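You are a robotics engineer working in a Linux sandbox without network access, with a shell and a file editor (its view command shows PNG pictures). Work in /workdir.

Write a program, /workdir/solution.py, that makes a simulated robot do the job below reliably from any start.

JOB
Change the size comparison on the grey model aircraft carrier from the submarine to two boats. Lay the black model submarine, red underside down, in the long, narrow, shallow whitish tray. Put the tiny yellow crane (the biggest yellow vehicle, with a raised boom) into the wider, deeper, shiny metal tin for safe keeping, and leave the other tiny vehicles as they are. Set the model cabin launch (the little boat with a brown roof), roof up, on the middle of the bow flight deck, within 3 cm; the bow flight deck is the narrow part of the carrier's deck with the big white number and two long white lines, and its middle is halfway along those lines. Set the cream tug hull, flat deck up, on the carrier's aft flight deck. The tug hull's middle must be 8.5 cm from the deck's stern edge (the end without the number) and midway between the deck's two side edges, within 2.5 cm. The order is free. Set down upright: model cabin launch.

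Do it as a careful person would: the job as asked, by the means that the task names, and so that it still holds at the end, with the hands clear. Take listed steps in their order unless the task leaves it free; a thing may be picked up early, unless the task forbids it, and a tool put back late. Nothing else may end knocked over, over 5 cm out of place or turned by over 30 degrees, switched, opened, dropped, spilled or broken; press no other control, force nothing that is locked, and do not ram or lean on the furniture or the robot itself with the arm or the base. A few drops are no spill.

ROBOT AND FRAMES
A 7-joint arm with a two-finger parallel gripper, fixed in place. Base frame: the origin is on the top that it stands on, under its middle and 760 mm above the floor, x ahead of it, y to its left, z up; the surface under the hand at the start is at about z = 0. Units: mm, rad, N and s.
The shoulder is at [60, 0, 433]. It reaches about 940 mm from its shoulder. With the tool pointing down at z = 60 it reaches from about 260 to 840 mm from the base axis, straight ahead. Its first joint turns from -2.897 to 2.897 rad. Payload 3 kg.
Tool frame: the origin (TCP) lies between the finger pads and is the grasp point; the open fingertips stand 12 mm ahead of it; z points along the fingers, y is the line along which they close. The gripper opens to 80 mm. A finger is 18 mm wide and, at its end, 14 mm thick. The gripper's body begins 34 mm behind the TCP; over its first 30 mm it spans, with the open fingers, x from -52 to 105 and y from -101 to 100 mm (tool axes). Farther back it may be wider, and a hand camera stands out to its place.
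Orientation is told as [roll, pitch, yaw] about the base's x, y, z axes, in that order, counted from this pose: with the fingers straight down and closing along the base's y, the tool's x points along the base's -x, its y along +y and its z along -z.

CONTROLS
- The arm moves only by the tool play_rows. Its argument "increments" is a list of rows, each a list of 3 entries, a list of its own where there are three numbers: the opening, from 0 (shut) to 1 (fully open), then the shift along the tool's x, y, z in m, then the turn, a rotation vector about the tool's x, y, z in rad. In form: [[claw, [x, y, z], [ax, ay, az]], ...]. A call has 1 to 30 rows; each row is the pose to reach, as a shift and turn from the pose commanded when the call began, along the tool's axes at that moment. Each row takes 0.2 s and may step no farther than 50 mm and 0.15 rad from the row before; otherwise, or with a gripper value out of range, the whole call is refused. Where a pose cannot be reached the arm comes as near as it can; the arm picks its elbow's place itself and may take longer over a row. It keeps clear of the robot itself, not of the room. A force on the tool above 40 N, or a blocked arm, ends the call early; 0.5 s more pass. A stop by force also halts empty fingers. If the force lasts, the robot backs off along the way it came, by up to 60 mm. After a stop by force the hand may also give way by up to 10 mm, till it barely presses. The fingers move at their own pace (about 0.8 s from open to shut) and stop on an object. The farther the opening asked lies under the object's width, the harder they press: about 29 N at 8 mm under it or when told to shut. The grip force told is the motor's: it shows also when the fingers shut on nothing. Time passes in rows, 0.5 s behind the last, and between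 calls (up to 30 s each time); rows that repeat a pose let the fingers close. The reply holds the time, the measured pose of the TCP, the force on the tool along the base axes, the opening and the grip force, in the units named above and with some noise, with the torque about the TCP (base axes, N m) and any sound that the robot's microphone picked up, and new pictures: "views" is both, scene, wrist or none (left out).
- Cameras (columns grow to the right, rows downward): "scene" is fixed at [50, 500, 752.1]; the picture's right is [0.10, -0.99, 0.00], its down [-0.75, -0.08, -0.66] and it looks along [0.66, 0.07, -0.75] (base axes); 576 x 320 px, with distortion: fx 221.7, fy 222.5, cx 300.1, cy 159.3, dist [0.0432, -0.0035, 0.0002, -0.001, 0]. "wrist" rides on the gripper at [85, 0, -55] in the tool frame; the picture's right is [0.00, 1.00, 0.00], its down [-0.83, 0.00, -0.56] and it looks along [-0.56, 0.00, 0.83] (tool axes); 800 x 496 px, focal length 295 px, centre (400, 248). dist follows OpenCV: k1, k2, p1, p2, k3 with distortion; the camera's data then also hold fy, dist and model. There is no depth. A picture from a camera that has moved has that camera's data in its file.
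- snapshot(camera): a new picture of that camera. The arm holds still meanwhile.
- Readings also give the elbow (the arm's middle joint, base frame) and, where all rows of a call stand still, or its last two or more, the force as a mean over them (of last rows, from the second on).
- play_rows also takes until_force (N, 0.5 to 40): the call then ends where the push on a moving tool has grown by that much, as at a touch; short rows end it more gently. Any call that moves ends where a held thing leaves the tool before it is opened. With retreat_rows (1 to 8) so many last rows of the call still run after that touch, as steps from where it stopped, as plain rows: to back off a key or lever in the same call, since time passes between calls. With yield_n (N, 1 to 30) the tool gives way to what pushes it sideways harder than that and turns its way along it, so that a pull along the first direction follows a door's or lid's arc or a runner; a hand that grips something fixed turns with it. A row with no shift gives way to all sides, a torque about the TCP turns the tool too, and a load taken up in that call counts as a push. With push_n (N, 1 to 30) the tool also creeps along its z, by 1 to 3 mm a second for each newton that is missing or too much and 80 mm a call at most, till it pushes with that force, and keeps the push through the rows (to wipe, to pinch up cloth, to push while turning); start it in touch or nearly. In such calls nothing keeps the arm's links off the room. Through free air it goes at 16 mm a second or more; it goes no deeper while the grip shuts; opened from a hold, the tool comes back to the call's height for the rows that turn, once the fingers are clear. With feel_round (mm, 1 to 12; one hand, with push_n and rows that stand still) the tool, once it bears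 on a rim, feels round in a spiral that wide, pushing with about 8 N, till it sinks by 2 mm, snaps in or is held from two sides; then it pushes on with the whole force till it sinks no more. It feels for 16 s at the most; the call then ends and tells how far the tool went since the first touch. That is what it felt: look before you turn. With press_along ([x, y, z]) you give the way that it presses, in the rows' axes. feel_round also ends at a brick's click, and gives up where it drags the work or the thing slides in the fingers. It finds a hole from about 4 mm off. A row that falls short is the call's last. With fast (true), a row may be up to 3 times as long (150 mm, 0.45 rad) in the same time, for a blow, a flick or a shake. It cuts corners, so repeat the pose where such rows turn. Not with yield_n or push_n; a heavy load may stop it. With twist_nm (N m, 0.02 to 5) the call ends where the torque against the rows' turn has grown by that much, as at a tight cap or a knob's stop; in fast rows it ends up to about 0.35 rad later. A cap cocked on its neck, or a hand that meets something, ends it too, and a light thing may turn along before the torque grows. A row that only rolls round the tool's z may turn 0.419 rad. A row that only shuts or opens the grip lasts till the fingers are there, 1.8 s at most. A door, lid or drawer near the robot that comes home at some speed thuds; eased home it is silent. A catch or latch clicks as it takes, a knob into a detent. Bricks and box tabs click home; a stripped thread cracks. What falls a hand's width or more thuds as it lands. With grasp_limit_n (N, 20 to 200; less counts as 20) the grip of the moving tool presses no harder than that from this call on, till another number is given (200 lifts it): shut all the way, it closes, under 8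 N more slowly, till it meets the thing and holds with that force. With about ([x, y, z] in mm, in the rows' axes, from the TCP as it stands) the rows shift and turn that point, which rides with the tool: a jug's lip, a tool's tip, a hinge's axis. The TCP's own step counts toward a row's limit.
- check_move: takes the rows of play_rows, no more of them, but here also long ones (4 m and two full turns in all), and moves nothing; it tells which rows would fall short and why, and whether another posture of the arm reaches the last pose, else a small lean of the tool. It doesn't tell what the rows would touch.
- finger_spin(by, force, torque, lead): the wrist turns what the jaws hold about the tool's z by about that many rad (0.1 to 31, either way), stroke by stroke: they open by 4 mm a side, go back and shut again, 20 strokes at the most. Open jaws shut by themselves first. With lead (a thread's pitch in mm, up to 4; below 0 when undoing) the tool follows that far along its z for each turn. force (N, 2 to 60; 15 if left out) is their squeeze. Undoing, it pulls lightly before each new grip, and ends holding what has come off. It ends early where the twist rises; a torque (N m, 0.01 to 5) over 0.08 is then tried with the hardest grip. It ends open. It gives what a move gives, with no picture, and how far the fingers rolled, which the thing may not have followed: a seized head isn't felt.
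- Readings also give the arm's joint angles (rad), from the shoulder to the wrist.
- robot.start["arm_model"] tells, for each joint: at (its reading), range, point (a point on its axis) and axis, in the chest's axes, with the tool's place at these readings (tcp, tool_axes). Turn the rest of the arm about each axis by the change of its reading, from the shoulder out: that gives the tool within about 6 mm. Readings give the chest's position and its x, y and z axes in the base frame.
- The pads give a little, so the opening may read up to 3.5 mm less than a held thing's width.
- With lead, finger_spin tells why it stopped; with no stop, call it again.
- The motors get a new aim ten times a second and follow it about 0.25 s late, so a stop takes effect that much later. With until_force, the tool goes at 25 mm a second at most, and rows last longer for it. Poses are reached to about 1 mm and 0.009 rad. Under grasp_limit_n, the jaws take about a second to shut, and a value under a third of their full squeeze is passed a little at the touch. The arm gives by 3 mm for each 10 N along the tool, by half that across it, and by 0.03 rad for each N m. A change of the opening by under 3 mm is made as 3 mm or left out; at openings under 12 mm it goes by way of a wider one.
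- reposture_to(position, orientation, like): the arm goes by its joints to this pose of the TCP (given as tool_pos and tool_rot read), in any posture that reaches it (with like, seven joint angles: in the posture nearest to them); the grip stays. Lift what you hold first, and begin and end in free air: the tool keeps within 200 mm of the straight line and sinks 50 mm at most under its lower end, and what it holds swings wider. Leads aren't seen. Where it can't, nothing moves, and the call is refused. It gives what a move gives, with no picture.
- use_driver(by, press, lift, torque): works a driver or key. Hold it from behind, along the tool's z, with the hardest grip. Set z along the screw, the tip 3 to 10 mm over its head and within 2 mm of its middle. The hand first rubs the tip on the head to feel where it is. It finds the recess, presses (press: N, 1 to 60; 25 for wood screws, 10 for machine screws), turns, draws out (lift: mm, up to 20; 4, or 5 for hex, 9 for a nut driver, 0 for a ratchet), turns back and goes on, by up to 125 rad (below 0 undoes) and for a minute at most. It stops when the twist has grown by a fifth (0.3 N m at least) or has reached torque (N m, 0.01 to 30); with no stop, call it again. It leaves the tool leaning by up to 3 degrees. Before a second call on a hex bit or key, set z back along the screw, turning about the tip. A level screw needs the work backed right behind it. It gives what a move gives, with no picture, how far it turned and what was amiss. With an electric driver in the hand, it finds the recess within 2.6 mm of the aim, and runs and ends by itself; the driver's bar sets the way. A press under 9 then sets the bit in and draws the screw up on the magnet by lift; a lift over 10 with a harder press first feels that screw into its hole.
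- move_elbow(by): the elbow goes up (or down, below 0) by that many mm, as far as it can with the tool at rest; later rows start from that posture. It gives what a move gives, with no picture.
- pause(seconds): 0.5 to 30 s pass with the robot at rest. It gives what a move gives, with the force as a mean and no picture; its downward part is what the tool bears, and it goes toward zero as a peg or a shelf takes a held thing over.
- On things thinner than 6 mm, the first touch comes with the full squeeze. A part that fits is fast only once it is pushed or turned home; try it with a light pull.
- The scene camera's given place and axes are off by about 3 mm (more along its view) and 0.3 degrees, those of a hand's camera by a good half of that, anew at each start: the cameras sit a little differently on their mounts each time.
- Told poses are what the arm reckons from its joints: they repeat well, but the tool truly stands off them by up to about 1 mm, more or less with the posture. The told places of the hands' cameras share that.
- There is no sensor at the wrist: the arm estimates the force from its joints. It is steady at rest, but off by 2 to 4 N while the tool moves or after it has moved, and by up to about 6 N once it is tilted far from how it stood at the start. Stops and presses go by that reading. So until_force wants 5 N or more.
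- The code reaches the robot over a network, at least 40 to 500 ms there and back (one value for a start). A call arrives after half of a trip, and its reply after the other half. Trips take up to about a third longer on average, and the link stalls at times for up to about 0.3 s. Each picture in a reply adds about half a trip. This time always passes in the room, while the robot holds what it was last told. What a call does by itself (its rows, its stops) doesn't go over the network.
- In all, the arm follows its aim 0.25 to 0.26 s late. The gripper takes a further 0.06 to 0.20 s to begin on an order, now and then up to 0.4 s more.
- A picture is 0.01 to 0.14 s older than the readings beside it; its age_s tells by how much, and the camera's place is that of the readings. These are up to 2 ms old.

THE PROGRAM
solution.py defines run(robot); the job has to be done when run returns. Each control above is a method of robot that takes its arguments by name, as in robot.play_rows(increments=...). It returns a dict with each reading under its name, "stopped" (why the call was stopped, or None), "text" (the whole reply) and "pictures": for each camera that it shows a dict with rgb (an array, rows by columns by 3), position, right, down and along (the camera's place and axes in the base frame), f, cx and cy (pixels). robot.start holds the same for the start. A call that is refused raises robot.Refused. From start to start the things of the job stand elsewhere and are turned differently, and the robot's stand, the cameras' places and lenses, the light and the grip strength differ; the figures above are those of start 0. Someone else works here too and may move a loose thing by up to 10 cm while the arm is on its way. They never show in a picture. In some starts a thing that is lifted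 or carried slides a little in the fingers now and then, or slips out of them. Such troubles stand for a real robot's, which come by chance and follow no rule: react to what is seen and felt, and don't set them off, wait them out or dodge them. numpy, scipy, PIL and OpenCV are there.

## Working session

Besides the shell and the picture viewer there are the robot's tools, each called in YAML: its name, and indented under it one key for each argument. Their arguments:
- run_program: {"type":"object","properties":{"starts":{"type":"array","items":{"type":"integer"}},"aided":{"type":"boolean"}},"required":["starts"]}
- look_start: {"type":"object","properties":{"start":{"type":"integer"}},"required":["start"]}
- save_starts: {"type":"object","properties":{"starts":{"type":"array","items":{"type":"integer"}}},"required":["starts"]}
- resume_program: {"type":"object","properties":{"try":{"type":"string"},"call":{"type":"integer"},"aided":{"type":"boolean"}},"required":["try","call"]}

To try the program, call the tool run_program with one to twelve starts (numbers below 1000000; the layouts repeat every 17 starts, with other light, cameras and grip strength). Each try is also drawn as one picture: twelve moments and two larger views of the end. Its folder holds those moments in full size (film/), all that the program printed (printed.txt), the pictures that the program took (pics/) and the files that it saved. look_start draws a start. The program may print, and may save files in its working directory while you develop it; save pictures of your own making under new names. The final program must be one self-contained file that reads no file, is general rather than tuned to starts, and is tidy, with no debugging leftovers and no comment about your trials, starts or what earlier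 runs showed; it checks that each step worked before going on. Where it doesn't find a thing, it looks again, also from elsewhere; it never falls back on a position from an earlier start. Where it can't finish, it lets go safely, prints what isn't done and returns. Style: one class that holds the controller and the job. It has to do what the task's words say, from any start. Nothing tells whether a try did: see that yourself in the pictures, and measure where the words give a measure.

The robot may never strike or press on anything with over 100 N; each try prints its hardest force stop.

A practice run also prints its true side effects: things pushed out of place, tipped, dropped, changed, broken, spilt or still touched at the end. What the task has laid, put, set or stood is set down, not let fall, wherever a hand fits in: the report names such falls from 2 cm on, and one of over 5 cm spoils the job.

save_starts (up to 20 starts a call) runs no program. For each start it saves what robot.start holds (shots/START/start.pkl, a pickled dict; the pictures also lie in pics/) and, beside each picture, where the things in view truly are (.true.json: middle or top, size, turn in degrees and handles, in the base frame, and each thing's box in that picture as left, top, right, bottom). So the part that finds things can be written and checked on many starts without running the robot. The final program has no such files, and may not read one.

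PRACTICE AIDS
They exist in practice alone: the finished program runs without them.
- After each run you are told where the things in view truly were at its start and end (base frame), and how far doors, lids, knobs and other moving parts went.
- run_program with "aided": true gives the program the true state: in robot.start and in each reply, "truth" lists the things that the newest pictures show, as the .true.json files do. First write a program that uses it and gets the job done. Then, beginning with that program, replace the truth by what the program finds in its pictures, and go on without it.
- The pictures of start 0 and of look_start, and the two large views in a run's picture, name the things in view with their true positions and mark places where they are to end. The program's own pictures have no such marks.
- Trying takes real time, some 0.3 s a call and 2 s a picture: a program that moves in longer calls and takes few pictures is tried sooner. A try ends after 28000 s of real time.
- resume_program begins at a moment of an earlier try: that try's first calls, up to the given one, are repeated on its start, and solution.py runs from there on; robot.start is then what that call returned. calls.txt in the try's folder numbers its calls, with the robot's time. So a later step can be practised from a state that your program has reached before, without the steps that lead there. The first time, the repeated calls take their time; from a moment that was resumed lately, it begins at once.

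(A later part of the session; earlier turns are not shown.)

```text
truly, at the end (base frame, mm): model submarine middle [311.0, -74.0, 21.0], turned -126.0 degrees; weighing tray top [310.0, -75.0, 1.0], turned 54.0 degrees; tiny crash crane middle [537.0, 152.0, 14.0], turned -70.0 degrees; offcut tin middle [537.0, 152.0, 14.0], turned -45.0 degrees; model cabin launch middle [872.0, -54.0, 98.0], turned 44.0 degrees; bow flight deck top [871.0, -51.0, 82.0], turned -135.0 degrees; tug hull middle [602.0, -300.0, 92.0], turned -135.0 degrees; aft flight deck top [603.0, -299.0, 82.0], turned -135.0 degrees; tiny jet middle [291.0, 23.0, 4.0], turned -135.0 degrees; spare runner middle [290.0, 21.0, 2.0], turned -135.0 degrees; weighing tray middle [310.0, -75.0, 7.0], turned 54.0 degrees; tiny folded-wing radar plane middle [642.0, -72.0, 12.0], turned -135.0 degrees; sprue stub middle [583.0, -126.0, 2.0], turned -135.0 degrees; tiny narrow delta jet middle [660.0, -43.0, 9.0], turned -135.0 degrees; tiny tow tractor middle [609.0, -107.0, 4.0], turned -135.0 degrees; sprue stub middle [618.0, -101.0, 2.0], turned -135.0 degrees
truly, parts that move: booklet cover turns from 0 (shut) to 180 (open) degrees: -0 at the start, -0 to -0 on the way, -0 at the end; turntable platter turns from 0 (shut) to 360 (open) degrees: -0 at the start, -0 to -0 on the way, -0 at the end; kitchen scale tare button slides from 0 (shut) to 2 (open) mm: -0 at the start, -0 to -0 on the way, -0 at the end
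 
 
 
 
 
 
 
 
 
 
 
 
 
 
 
 
 
 
 
 
 
 
 
 
 
 
 
 
 
 
 
 
 
 
 
 
 
 
 
 
 
 
 
 
 
 
 
 
 
 
 
 
 
 
 
 
 
 
 
 
 
 
 
 
 
 
 
 
 
 
 
 
 
 
 
 
 
 
 
 
 
 
 
 
 
 
 
 
 
 
 
 
 
 
 
 
 
 
 
 
 
 
 
 
 
 
 
 
 
 
 
 
 
 
 
 
 
 
 
 
 
 
 
 
 
 
 
 
 
 
 
 
 
 
 
 
 
 
 
 
 
 
 
 
 
 
 
 
 
 
 
 
 
 
 
 
 
 
 
 
 
 
 
 
 
 
 
 
 
 
 
 
 
 
 
 
 
 
 
 
 
 
 
 
 
 
 
 
 
 
 
 
 
 
 
 
 
 
 
 
 
 
 
 
 
 
 
 
 
 
 
 
 
 
 
 
 
 
 
 
 
 
 
 
 
 
 
 
 
 
 
 
 
 
 
 
 
 
 
 
 
 
 
 
 
 
 
 
 
 
 
 
 
 
 
 
 
 
 
 
 
 
 
 
 
 
 
 
 
 
 
 
 
 
 
 
 
 
 
 
 
 
 
 
 
 
 
 
 
 
 
 
 
 
 
 
 
 
 
 
 
 
 
 
 
 
 
 
 
 
 
 
 
 
 
 
 
 
 
 
 
 
 
 
 
 
 
 
 
 
 
 
 
 
 
 
 
 
 
 
 
 
 
 
 
 
 
 
 
 
 
 
 
 
 
 
 
 
 
 
 
 
 
 
 
 
 
 
 
 
 
 
 
 
 
 
 
 
 
 
 
 
 
 
 
 
 
 
 
 
 
 
 
 
 
 
 
 
 
 
 
 
 
 
 
 
 
 
 
 
 
 
 
 
 
 
 
 
 
 
 
 
 
 
 
 
 
 
 
 
 
 
 
 
 
 
 
 
 
 
 
 
 
 
 
 
 
 
 
 
 
 
 
 
 
 
 
 
 
 
 
 
 
 
 
 
 
 
 
 
 
 
 
 
 
 
 
 
 
 
 
 
 
 
 
 
 
 
 
 
 
 
 
 
 
 
 
 
 
 
 
 
 
 
 
 
 
 
 
 
 
 
 
 
 
 
 
 
 
 
 
 
 
 
 
 
 
 
 
 
 
 
 
 
 
 
 
 
 
 
 
 
 
 
 
 
 
 
 
 
 
 
 
 
 
 
 
 
 
 
 
 
 
 
 
 
 
 
 
 
 
 
 
 
 
 
 
 
 
 
 
 
 
 
 
 
 
 
 
 
 
 
 
 
 
 
 
 
 
 
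 
 
 
 
 
 
 
 
 
 
 
 
 
 
 
 
 
 
 
 
 
 
 
 
 
 
 
 
 
 
 
 
 
 
 
 
 
 
 
 
 
 
 
 
 
 
 
 
 
 
 
 
 
 
 
 
 
 
 
 
 
 
 
 
 
 
 
 
 
 
 
 
 
 
 
 
 
 
 
 
 
 
 
 
 
 
 
 
 
 
 
 
 
 
 
 
 
 
 
 
 
 
 
 
 
 
 
 
 
 
 
 
 
 
 
 
 
 
 
 
 
 
 
 
 
 
 
 
 
 
 
 
 
 
 
 
 
 
 
 
 
 
 
 
 
 
 
 
 
 
 
 
 
 
 
 
 
 
 
 
 
 
 
 
 
 
 
 
 
 
 
 
 
 
 
 
 
 
 
 
 
 
 
 
 
 
 
 
 
 
 
 
 
 
 
 
 
 
 
 
 
 
 
 
 
 
 
 
 
 
 
 
 
 
 
 
 
 
 
 
 
 
 
 
 
 
 
 
 
 
 
 
 
 
 
 
 
 
 
 
 
 
 
 
 
 
 
 
 
 
 
 
 
 
 
 
 
 
 
 
 
 
 
 
 
 
 
 
 
 
 
 
 
 
 
 
 
 
 
 
 
 
 
 
 
 
 
 
 
 
 
 
 
 
 
 
 
 
 
 
 
 
 
 
 
 
 
 
 
 
 
 
 
 
 
 
 
 
 
 
 
 
 
 
 
 
 
 
 
 
 
 
 
 
 
 
 
 
 
 
 
 
 
 
 
 
 
 
 
 
 
 
 
 
 
 
 
 
 
 
 
 
 
 
 
 
 
 
 
 
 
 
 
 
 
 
 
 
 
 
 
 
 
 
 
 
 
 
 
 
 
 
 
 
 
 
 
 
 
 
 
 
 
 
 
 
 
 
 
 
 
 
 
 
 
 
 
 
 
 
 
 
 
 
 
 
 
 
 
 
 
 
 
 
 
 
 
 
 
 
 
 
 
 
 
 
 
 
 
 
 
 
 
 
 
 
 
 
 
 
 
 
 
 
 
 
 
 
 
 
 
 
 
 
 
 
 
 
 
 
 
 
 
 
 
 
 
 
 
 
 
 
 
 
 
 
 
 
 
 
 
 
 
 
 
 
 
 
 
 
 
 
 
 
 
 
 
 
 
 
 
 
 
 
 
 
 
 
 
 
 
 
 
 
 
 
 
 
 
 
 
 
 
 
 
 
 
 
 
 
 
 
 
 
 
 
 
 
 
 
 
 
 
 
 
 
 
 
 
 
 
 
 
 
 
 
 
 
 
 
 
 
 
 
 
 
 
 
 
 
 
 
 
 
 
 
 
 
 
 
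 
 
 
 
 
 
 
 
 
 
 
 
 
 
 
 
 
 
 
 
 
 
 
 
 
 
 
 
 
 
 
 
 
 
 
 
 
 
 
 
 
 
 
 
 
 
 
 
 
.

start 8: the program ran to its end; ended at 171 s after 123 calls; force stops 0; side effects: none; picture: runs/006_start8/film.png
truly, at the start (base frame, mm): model submarine middle [625.0, -250.0, 99.0], turned -132.0 degrees; weighing tray top [402.0, -52.0, 1.0], turned 62.0 degrees; tiny crash crane middle [751.0, -131.0, 92.0], turned -135.0 degrees; offcut tin middle [668.0, 141.0, 14.0], turned -60.0 degrees; model cabin launch middle [587.0, -20.0, 16.0], turned -135.0 degrees; bow flight deck top [907.0, -15.0, 82.0], turned -135.0 degrees; tug hull middle [798.0, 268.0, 10.0], turned -130.0 degrees; aft flight deck top [639.0, -264.0, 82.0], turned -135.0 degrees; tiny folded-wing radar plane middle [677.0, -36.0, 12.0], turned -135.0 degrees; tiny narrow delta jet middle [695.0, -7.0, 9.0], turned -135.0 degrees; weighing tray middle [402.0, -52.0, 7.0], turned 62.0 degrees; tiny short-winged fighter middle [722.0, 18.0, 8.0], turned -135.0 degrees; tiny wide-winged bomber middle [720.0, -54.0, 28.0], turned -135.0 degrees; aircraft sprue middle [728.0, -13.0, 18.0], turned -135.0 degrees; spare runner middle [325.0, 57.0, 2.0], turned -135.0 degrees; dark runner with a side branch middle [719.0, -5.0, 2.0], turned -135.0 degrees
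truly, at the end (base frame, mm): model submarine middle [403.0, -52.0, 21.0], turned -118.0 degrees; weighing tray top [401.0, -53.0, 1.0], turned 62.0 degrees; tiny crash crane middle [668.0, 141.0, 14.0], turned -85.0 degrees; offcut tin middle [668.0, 141.0, 14.0], turned -60.0 degrees; model cabin launch middle [906.0, -18.0, 98.0], turned 61.0 degrees; bow flight deck top [907.0, -16.0, 82.0], turned -135.0 degrees; tug hull middle [638.0, -264.0, 92.0], turned -135.0 degrees; aft flight deck top [638.0, -263.0, 82.0], turned -135.0 degrees; tiny folded-wing radar plane middle [677.0, -36.0, 12.0], turned -135.0 degrees; tiny narrow delta jet middle [695.0, -7.0, 9.0], turned -135.0 degrees; weighing tray middle [401.0, -53.0, 7.0], turned 62.0 degrees; tiny tow tractor middle [645.0, -72.0, 4.0], turned -135.0 degrees; sprue stub middle [653.0, -66.0, 2.0], turned -135.0 degrees; sprue stub middle [619.0, -90.0, 2.0], turned -135.0 degrees; tiny short-winged fighter middle [722.0, 18.0, 8.0], turned -135.0 degrees; aircraft sprue middle [728.0, -13.0, 18.0], turned -135.0 degrees
truly, parts that move: booklet cover turns from 0 (shut) to 180 (open) degrees: -0 at the start, -0 to -0 on the way, -0 at the end; kitchen scale tare button slides from 0 (shut) to 2 (open) mm: -0 at the start, -0 to -0 on the way, -0 at the end
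 
 
 
 
 
 
 
 
 
 
 
 
 
 
 
 
 
 
 
 
 
 
 
 
 
 
 
 
 
 
 
 
 
 
 
 
 
 
 
 
 
 
 
 
 
 
 
 
 
 
 
 
 
 
 
 
 
 
 
 
 
 
 
 
 
 
 
 
 
 
 
 
 
 
 
 
 
 
 
 
 
 
 
 
 
 
 
 
 
 
 
 
 
 
 
 
 
 
 
 
 
 
 
 
 
 
 
 
 
 
 
 
 
 
 
 
 
 
 
 
 
 
 
 
 
 
 
 
 
 
 
 
 
 
 
 
 
 
 
 
 
 
 
 
 
 
 
 
 
 
 
 
 
 
 
 
 
 
 
 
 
 
 
 
 
 
 
 
 
 
 
 
 
 
 
 
 
 
 
 
 
 
 
 
 
 
 
 
 
 
 
 
 
 
 
 
 
 
 
 
 
 
 
 
 
 
 
 
 
 
 
 
 
 
 
 
 
 
 
 
 
 
 
 
 
 
 
 
 
 
 
 
 
 
 
 
 
 
 
 
 
 
 
 
 
 
 
 
 
 
 
 
 
 
 
 
 
 
 
 
 
 
 
 
 
 
 
 
 
 
 
 
 
 
 
 
 
 
 
 
 
 
 
 
 
 
 
 
 
 
 
 
 
 
 
 
 
 
 
 
 
 
 
 
 
 
 
 
 
 
 
 
 
 
 
 
 
 
 
 
 
 
 
 
 
 
 
 
 
 
 
 
 
 
 
 
 
 
 
 
 
 
 
 
 
 
 
 
 
 
 
 
 
 
 
 
 
 
 
 
 
 
 
 
 
 
 
 
 
 
 
 
 
 
 
 
 
 
 
 
 
 
 
 
 
 
 
 
 
 
 
 
 
 
 
 
 
 
 
 
 
 
 
 
 
 
 
 
 
 
 
 
 
 
 
 
 
 
 
 
 
 
 
 
 
 
 
 
 
 
 
 
 
 
 
 
 
 
 
 
 
 
 
 
 
 
 
 
 
 
 
 
 
 
 
 
 
 
 
 
 
 
 
 
 
 
 
 
 
 
 
 
 
 
 
 
 
 
 
 
 
 
 
 
 
 
 
 
 
 
 
 
 
 
 
 
 
 
 
 
 
 
 
 
 
 
 
 
 
 
 
 
 
 
 
 
 
 
 
 
 
 
 
 
 
 
 
 
 
 
 
 
 
 
 
 
 
 
 
 
 
 
 
 
 
 
 
 
 
 
 
 
 
 
 
 
 
 
 
 
 
 
 
 
 
 
 
 
 
 
 
 
 
 
 
 
 
 
 
 
 
 
 
 
 
 
 
 
 
 
 
 
 
 
 
 
 
 
 
 
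 
 
 
 
 
 
 
 
 
 
 
 
 
 
 
 
 
 
 
 
 
 
 
 
 
 
 
 
 
 
 
 
 
 
 
 
 
 
 
 
 
 
 
 
 
 
 
 
 
 
 
 
 
 
 
 
 
 
 
 
 
 
 
 
 
 
 
 
 
 
 
 
 
 
 
 
 
 
 
 
 
 
 
 
 
 
 
 
 
 
 
 
 
 
 
 
 
 
 
 
 
 
 
 
 
 
 
 
 
 
 
 
 
 
 
 
 
 
 
 
 
 
 
 
 
 
 
 
 
 
 
 
 
 
 
 
 
 
 
 
 
 
 
 
 
 
 
 
 
 
 
 
 
 
 
 
 
 
 
 
 
 
 
 
 
 
 
 
 
 
 
 
 
 
 
 
 
 
 
 
 
 
 
 
 
 
 
 
 
 
 
 
 
 
 
 
 
 
 
 
 
 
 
 
 
 
 
 
 
 
 
 
 
 
 
 
 
 
 
 
 
 
 
 
 
 
 
 
 
 
 
 
 
 
 
 
 
 
 
 
 
 
 
 
 
 
 
 
 
 
 
 
 
 
 
 
 
 
 
 
 
 
 
 
 
 
 
 
 
 
 
 
 
 
 
 
 
 
 
 
 
 
 
 
 
 
 
 
 
 
 
 
 
 
 
 
 
 
 
 
 
 
 
 
 
 
 
 
 
 
 
 
 
 
 
 
 
 
 
 
 
 
 
 
 
 
 
 
 
 
 
 
 
 
 
 
 
 
 
 
 
 
 
 
 
 
 
 
 
 
 
 
 
 
 
 
 
 
 
 
 
 
 
 
 
 
 
 
 
 
 
 
 
 
 
 
 
 
 
 
 
 
 
 
 
 
 
 
 
 
 
 
 
 
 
 
 
 
 
 
 
 
 
 
 
 
 
 
 
 
 
 
 
 
 
 
 
 
 
 
 
 
 
 
 
 
 
 
 
 
 
 
 
 
 
 
 
 
 
 
 
 
 
 
 
 
 
 
 
 
 
 
 
 
 
 
 
 
 
 
 
 
 
 
 
 
 
 
 
 
 
 
 
 
 
 
 
 
 
 
 
 
 
 
 
 
 
 
 
 
 
 
 
 
 
 
 
 
 
 
 
 
 
 
 
 
 
 
 
 
 
 
 
 
 
 
 
 
 
 
 
 
 
 
 
 
 
 
 
 
 
 
 
 
 
 
 
 
 
 
 
 
 
 
 
 
 
 
 
 
 
 
 
 
 
 
 
 
 
 
 
 
 
 
 
 
 
 
 
 
 
 
 
 
 
 
 
 
 
 
 
 
 
 
 
 
 
 
 
 
 
 
 
 
 
 
 
 
 
 
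 
 
 
 
 
 
 
 
 
 
 
 
 
 
 
 
 
 
 
 
 
 
 
 
 
 
 
 
 
 
 
 
 
 
 
 
 
 
 
 
 
 
 
 
 
 
 
 
 
.

start 14: the program ran to its end; ended at 119 s after 83 calls; force stops 0; side effects: none; picture: runs/006_start14/film.png
truly, at the start (base frame, mm): model submarine middle [619.0, 215.0, 99.0], turned -87.0 degrees; weighing tray top [301.0, 212.0, 1.0], turned 61.0 degrees; offcut tin middle [248.0, 403.0, 14.0], turned 11.0 degrees; model cabin launch middle [441.0, 495.0, 16.0], turned -90.0 degrees; bow flight deck top [652.0, 580.0, 82.0], turned -90.0 degrees; tug hull middle [447.0, 625.0, 10.0], turned -85.0 degrees; aft flight deck top [638.0, 215.0, 82.0], turned -90.0 degrees; plain light sprue rod middle [529.0, 140.0, 4.0], turned -90.0 degrees; dial middle [520.0, -210.0, 48.0], turned to 0.0 degrees (shut 0.0, open 355.0); light runner with three pins middle [518.0, 155.0, 5.0], turned -90.0 degrees; booklet cover middle [464.0, 130.0, 3.0], turned to -0.0 degrees (shut 0.0, open 180.0); instruction booklet middle [464.0, 130.0, 1.0], turned -91.0 degrees; stubby thick light offcut middle [490.0, 162.0, 5.0], turned -90.0 degrees; thin dark sprue rod middle [497.0, 164.0, 4.0], turned -87.0 degrees; kitchen timer middle [520.0, -210.0, 17.0], turned -90.0 degrees; long light runner with a short branch middle [508.0, 180.0, 5.0], turned -90.0 degrees
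truly, at the end (base frame, mm): model submarine middle [301.0, 212.0, 21.0], turned -119.0 degrees; weighing tray top [303.0, 211.0, 1.0], turned 61.0 degrees; offcut tin middle [248.0, 403.0, 14.0], turned 11.0 degrees; model cabin launch middle [652.0, 580.0, 98.0], turned 89.0 degrees; bow flight deck top [652.0, 580.0, 82.0], turned -90.0 degrees; tug hull middle [637.0, 213.0, 92.0], turned -90.0 degrees; aft flight deck top [638.0, 215.0, 82.0], turned -90.0 degrees; tiny jet middle [190.0, 222.0, 4.0], turned -90.0 degrees; spare runner middle [190.0, 220.0, 2.0], turned -90.0 degrees; weighing tray middle [303.0, 211.0, 7.0], turned 61.0 degrees; sprue stub middle [501.0, 324.0, 2.0], turned -90.0 degrees; tiny tow tractor middle [507.0, 355.0, 4.0], turned -90.0 degrees; sprue corner middle [497.0, 262.0, 2.0], turned -90.0 degrees; tiny folded-wing radar plane middle [505.0, 403.0, 12.0], turned -90.0 degrees; sprue stub middle [508.0, 365.0, 2.0], turned -90.0 degrees; tiny narrow delta jet middle [497.0, 436.0, 9.0], turned -90.0 degrees
truly, parts that move: dial turns from 0 (shut) to 355 (open) degrees: 0 at the start, 0 to 0 on the way, 0 at the end; booklet cover turns from 0 (shut) to 180 (open) degrees: -0 at the start, -0 to -0 on the way, -0 at the end
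 
 
 
 
 
 
 
 
 
 
 
 
 
 
 
 
 
 
 
 
 
 
 
 
 
 
 
 
 
 
 
 
 
 
 
 
 
 
 
 
 
 
 
 
 
 
 
 
 
 
 
 
 
 
 
 
 
 
 
 
 
 
 
 
 
 
 
 
 
 
 
 
 
 
 
 
 
 
 
 
 
 
 
 
 
 
 
 
 
 
 
 
 
 
 
 
 
 
 
 
 
 
 
 
 
 
 
 
 
 
 
 
 
 
 
 
 
 
 
 
 
 
 
 
 
 
 
 
 
 
 
 
 
 
 
 
 
 
 
 
 
 
 
 
 
 
 
 
 
 
 
 
 
 
 
 
 
 
 
 
 
 
 
 
 
 
 
 
 
 
 
 
 
 
 
 
 
 
 
 
 
 
 
 
 
 
 
 
 
 
 
 
 
 
 
 
 
 
 
 
 
 
 
 
 
 
 
 
 
 
 
 
 
 
 
 
 
 
 
 
 
 
 
 
 
 
 
 
 
 
 
 
 
 
 
 
 
 
 
 
 
 
 
 
 
 
 
 
 
 
 
 
 
 
 
 
 
 
 
 
 
 
 
 
 
 
 
 
 
 
 
 
 
 
 
 
 
 
 
 
 
 
 
 
 
 
 
 
 
 
 
 
 
 
 
 
 
 
 
 
 
 
 
 
 
 
 
 
 
 
 
 
 
 
 
 
 
 
 
 
 
 
 
 
 
 
 
 
 
 
 
 
 
 
 
 
 
 
 
 
 
 
 
 
 
 
 
 
 
 
 
 
 
 
 
 
 
 
 
 
 
 
 
 
 
 
 
 
 
 
 
 
 
 
 
 
 
 
 
 
 
 
 
 
 
 
 
 
 
 
 
 
 
 
 
 
 
 
 
 
 
 
 
 
 
 
 
 
 
 
 
 
 
 
 
 
 
 
 
 
 
 
 
 
 
 
 
 
 
 
 
 
 
 
 
 
 
 
 
 
 
 
 
 
 
 
 
 
 
 
 
 
 
 
 
 
 
 
 
 
 
 
 
 
 
 
 
 
 
 
 
 
 
 
 
 
 
 
 
 
 
 
 
 
 
 
 
 
 
 
 
 
 
 
 
 
 
 
 
 
 
 
 
 
 
 
 
 
 
 
 
 
 
 
 
 
 
 
 
 
 
 
 
 
 
 
 
 
 
 
 
 
 
 
 
 
 
 
 
 
 
 
 
 
 
 
 
 
 
 
 
 
 
 
 
 
 
 
 
 
 
 
 
 
 
 
 
 
 
 
 
 
 
 
 
 
 
 
 
 
 
 
 
 
 
 
 
 
 
 
 
 
 
 
 
 
 
 
 
 
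 
 
 
 
 
 
 
 
 
 
 
 
 
 
 
 
 
 
 
 
 
 
 
 
 
 
 
 
 
 
 
 
 
 
 
 
 
 
 
 
 
 
 
 
 
 
 
 
 
 
 
 
 
 
 
 
 
 
 
 
 
 
 
 
 
 
 
 
 
 
 
 
 
 
 
 
 
 
 
 
 
 
 
 
 
 
 
 
 
 
 
 
 
 
 
 
 
 
 
 
 
 
 
 
 
 
 
 
 
 
 
 
 
 
 
 
 
 
 
 
 
 
 
 
 
 
 
 
 
 
 
 
 
 
 
 
 
 
 
 
 
 
 
 
 
 
 
 
 
 
 
 
 
 
 
 
 
 
 
 
 
 
 
 
 
 
 
 
 
 
 
 
 
 
 
 
 
 
 
 
 
 
 
 
 
 
 
 
 
 
 
 
 
 
 
 
 
 
 
 
 
 
 
 
 
 
 
 
 
 
 
 
 
 
 
 
 
 
 
 
 
 
 
 
 
 
 
 
 
 
 
 
 
 
 
 
 
 
 
 
 
 
 
 
 
 
 
 
 
 
 
 
 
 
 
 
 
 
 
 
 
 
 
 
 
 
 
 
 
 
 
 
 
 
 
 
 
 
 
 
 
 
 
 
 
 
 
 
 
 
 
 
 
 
 
 
 
 
 
 
 
 
 
 
 
 
 
 
 
 
 
 
 
 
 
 
 
 
 
 
 
 
 
 
 
 
 
 
 
 
 
 
 
 
 
 
 
 
 
 
 
 
 
 
 
 
 
 
 
 
 
 
 
 
 
 
 
 
 
 
 
 
 
 
 
 
 
 
 
 
 
 
 
 
 
 
 
 
 
 
 
 
 
 
 
 
 
 
 
 
 
 
 
 
 
 
 
 
 
 
 
 
 
 
 
 
 
 
 
 
 
 
 
 
 
 
 
 
 
 
 
 
 
 
 
 
 
 
 
 
 
 
 
 
 
 
 
 
 
 
 
 
 
 
 
 
 
 
 
 
 
 
 
 
 
 
 
 
 
 
 
 
 
 
 
 
 
 
 
 
 
 
 
 
 
 
 
 
 
 
 
 
 
 
 
 
 
 
 
 
 
 
 
 
 
 
 
 
 
 
 
 
 
 
 
 
 
 
 
 
 
 
 
 
 
 
 
 
 
 
 
 
 
 
 
 
 
 
 
 
 
 
 
 
 
 
 
 
 
 
 
 
 
 
 
 
 
 
 
 
 
 
 
 
 
 
 
 
 
 
 
 
 
 
 
 
 
 
 
 
 
 
 
 
 
 
 
 
 
 
 
 
 
 
 
 
 
 
 
 
 
 
 
 
 
 
 
 
 
 
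 
 
 
 
 
 
 
 
 
 
 
 
 
 
 
 
 
 
 
 
 
 
 
 
 
 
 
 
 
 
 
 
 
 
 
 
 
 
 
 
 
 
 
 
 
 
 
 
 
.

start 15: the program ran to its end; ended at 109 s after 76 calls; force stops 0; side effects: none; picture: runs/006_start15/film.png
truly, at the start (base frame, mm): model submarine middle [619.0, 215.0, 99.0], turned -87.0 degrees; weighing tray top [272.0, 226.0, 1.0], turned 94.0 degrees; tiny crash crane middle [623.0, 388.0, 92.0], turned -90.0 degrees; offcut tin middle [306.0, 446.0, 14.0], turned 174.0 degrees; model cabin launch middle [215.0, 326.0, 16.0], turned -90.0 degrees; bow flight deck top [652.0, 580.0, 82.0], turned -90.0 degrees; tug hull middle [377.0, 697.0, 10.0], turned -85.0 degrees; aft flight deck top [638.0, 215.0, 82.0], turned -90.0 degrees; booklet cover middle [464.0, 130.0, 3.0], turned to -0.0 degrees (shut 0.0, open 180.0); instruction booklet middle [464.0, 130.0, 1.0], turned -91.0 degrees; stubby thick light offcut middle [490.0, 162.0, 5.0], turned -90.0 degrees; plain light sprue rod middle [529.0, 140.0, 4.0], turned -90.0 degrees; thin dark sprue rod middle [497.0, 164.0, 4.0], turned -87.0 degrees; light runner with three pins middle [518.0, 155.0, 5.0], turned -90.0 degrees; thin dark sprue rod middle [492.0, 185.0, 4.0], turned -90.0 degrees; long light runner with a short branch middle [508.0, 180.0, 5.0], turned -90.0 degrees
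truly, at the end (base frame, mm): model submarine middle [661.0, 301.0, 97.0], turned -93.0 degrees; weighing tray top [272.0, 226.0, 1.0], turned 94.0 degrees; tiny crash crane middle [306.0, 447.0, 14.0], turned -30.0 degrees; offcut tin middle [306.0, 446.0, 14.0], turned 174.0 degrees; model cabin launch middle [215.0, 326.0, 16.0], turned -90.0 degrees; bow flight deck top [652.0, 580.0, 82.0], turned -90.0 degrees; tug hull middle [638.0, 214.0, 92.0], turned -90.0 degrees; aft flight deck top [638.0, 215.0, 82.0], turned -90.0 degrees; weighing tray middle [272.0, 226.0, 7.0], turned 94.0 degrees; tiny jet middle [190.0, 222.0, 4.0], turned -90.0 degrees; spare runner middle [190.0, 220.0, 2.0], turned -90.0 degrees; tiny folded-wing radar plane middle [505.0, 403.0, 12.0], turned -90.0 degrees; tiny narrow delta jet middle [497.0, 436.0, 9.0], turned -90.0 degrees; sprue stub middle [501.0, 324.0, 2.0], turned -90.0 degrees; tiny tow tractor middle [507.0, 355.0, 4.0], turned -90.0 degrees; sprue stub middle [508.0, 365.0, 2.0], turned -90.0 degrees
truly, parts that move: booklet cover turns from 0 (shut) to 180 (open) degrees: -0 at the start, -0 to -0 on the way, -0 at the end; dial turns from 0 (shut) to 355 (open) degrees: 0 at the start, 0 to 0 on the way, 0 at the end; kitchen scale tare button slides from 0 (shut) to 2 (open) mm: -0 at the start, -0 to -0 on the way, -0 at the end
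 
 
 
 
 
 
 
 
 
 
 
 
 
 
 
 
 
 
 
 
 
 
 
 
 
 
 
 
 
 
 
 
 
 
 
 
 
 
 
 
 
 
 
 
 
 
 
 
 
 
 
 
 
 
 
 
 
 
 
 
 
 
 
 
 
 
 
 
 
 
 
 
 
 
 
 
 
 
 
 
 
 
 
 
 
 
 
 
 
 
 
 
 
 
 
 
 
 
 
 
 
 
 
 
 
 
 
 
 
 
 
 
 
 
 
 
 
 
 
 
 
 
 
 
 
 
 
 
 
 
 
 
 
 
 
 
 
 
 
 
 
 
 
 
 
 
 
 
 
 
 
 
 
 
 
 
 
 
 
 
 
 
 
 
 
 
 
 
 
 
 
 
 
 
 
 
 
 
 
 
 
 
 
 
 
 
 
 
 
 
 
 
 
 
 
 
 
 
 
 
 
 
 
 
 
 
 
 
 
 
 
 
 
 
 
 
 
 
 
 
 
 
 
 
 
 
 
 
 
 
 
 
 
 
 
 
 
 
 
 
 
 
 
 
 
 
 
 
 
 
 
 
 
 
 
 
 
 
 
 
 
 
 
 
 
 
 
 
 
 
 
 
 
 
 
 
 
 
 
 
 
 
 
 
 
 
 
 
 
 
 
 
 
 
 
 
 
 
 
 
 
 
 
 
 
 
 
 
 
 
 
 
 
 
 
 
 
 
 
 
 
 
 
 
 
 
 
 
 
 
 
 
 
 
 
 
 
 
 
 
 
 
 
 
 
 
 
 
 
 
 
 
 
 
 
 
 
 
 
 
 
 
 
 
 
 
 
 
 
 
 
 
 
 
 
 
 
 
 
 
 
 
 
 
 
 
 
 
 
 
 
 
 
 
 
 
 
 
 
 
 
 
 
 
 
 
 
 
 
 
 
 
 
 
 
 
 
 
 
 
 
 
 
 
 
 
 
 
 
 
 
 
 
 
 
 
 
 
 
 
 
 
 
 
 
 
 
 
 
 
 
 
 
 
 
 
 
 
 
 
 
 
 
 
 
 
 
 
 
 
 
 
 
 
 
 
 
 
 
 
 
 
 
 
 
 
 
 
 
 
 
 
 
 
 
 
 
 
 
 
 
 
 
 
 
 
 
 
 
 
 
 
 
 
 
 
 
 
 
 
 
 
 
 
 
 
 
 
 
 
 
 
 
 
 
 
 
 
 
 
 
 
 
 
 
 
 
 
 
 
 
 
 
 
 
 
 
 
 
 
 
 
 
 
 
 
 
 
 
 
 
 
 
 
 
 
 
 
 
 
 
 
 
 
 
 
 
 
 
 
 
 
 
 
 
 
 
 
 
 
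 
 
 
 
 
 
 
 
 
 
 
 
 
 
 
 
 
 
 
 
 
 
 
 
 
 
 
 
 
 
 
 
 
 
 
 
 
 
 
 
 
 
 
 
 
 
 
 
 
 
 
 
 
 
 
 
 
 
 
 
 
 
 
 
 
 
 
 
 
 
 
 
 
 
 
 
 
 
 
 
 
 
 
 
 
 
 
 
 
 
 
 
 
 
 
 
 
 
 
 
 
 
 
 
 
 
 
 
 
 
 
 
 
 
 
 
 
 
 
 
 
 
 
 
 
 
 
 
 
 
 
 
 
 
 
 
 
 
 
 
 
 
 
 
 
 
 
 
 
 
 
 
 
 
 
 
 
 
 
 
 
 
 
 
 
 
 
 
 
 
 
 
 
 
 
 
 
 
 
 
 
 
 
 
 
 
 
 
 
 
 
 
 
 
 
 
 
 
 
 
 
 
 
 
 
 
 
 
 
 
 
 
 
 
 
 
 
 
 
 
 
 
 
 
 
 
 
 
 
 
 
 
 
 
 
 
 
 
 
 
 
 
 
 
 
 
 
 
 
 
 
 
 
 
 
 
 
 
 
 
 
 
 
 
 
 
 
 
 
 
 
 
 
 
 
 
 
 
 
 
 
 
 
 
 
 
 
 
 
 
 
 
 
 
 
 
 
 
 
 
 
 
 
 
 
 
 
 
 
 
 
 
 
 
 
 
 
 
 
 
 
 
 
 
 
 
 
 
 
 
 
 
 
 
 
 
 
 
 
 
 
 
 
 
 
 
 
 
 
 
 
 
 
 
 
 
 
 
 
 
 
 
 
 
 
 
 
 
 
 
 
 
 
 
 
 
 
 
 
 
 
 
 
 
 
 
 
 
 
 
 
 
 
 
 
 
 
 
 
 
 
 
 
 
 
 
 
 
 
 
 
 
 
 
 
 
 
 
 
 
 
 
 
 
 
 
 
 
 
 
 
 
 
 
 
 
 
 
 
 
 
 
 
 
 
 
 
 
 
 
 
 
 
 
 
 
 
 
 
 
 
 
 
 
 
 
 
 
 
 
 
 
 
 
 
 
 
 
 
 
 
 
 
 
 
 
 
 
 
 
 
 
 
 
 
 
 
 
 
 
 
 
 
 
 
 
 
 
 
 
 
 
 
 
 
 
 
 
 
 
 
 
 
 
 
 
 
 
 
 
 
 
 
 
 
 
 
 
 
 
 
 
 
 
 
 
 
 
 
 
 
 
 
 
 
 
 
 
 
 
 
 
 
 
 
 
 
 
 
 
 
 
 
 
 
 
 
 
 
 
 
 
 
 
 
 
 
 
 
 
 
 
 
 
 
 
 
 
 
 
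 
 
 
 
 
 
 
 
 
 
 
 
 
 
 
 
 
 
 
 
 
 
 
 
 
 
 
 
 
 
 
 
 
 
 
 
 
 
 
 
 
 
 
 
 
 
 
 
 
.
```

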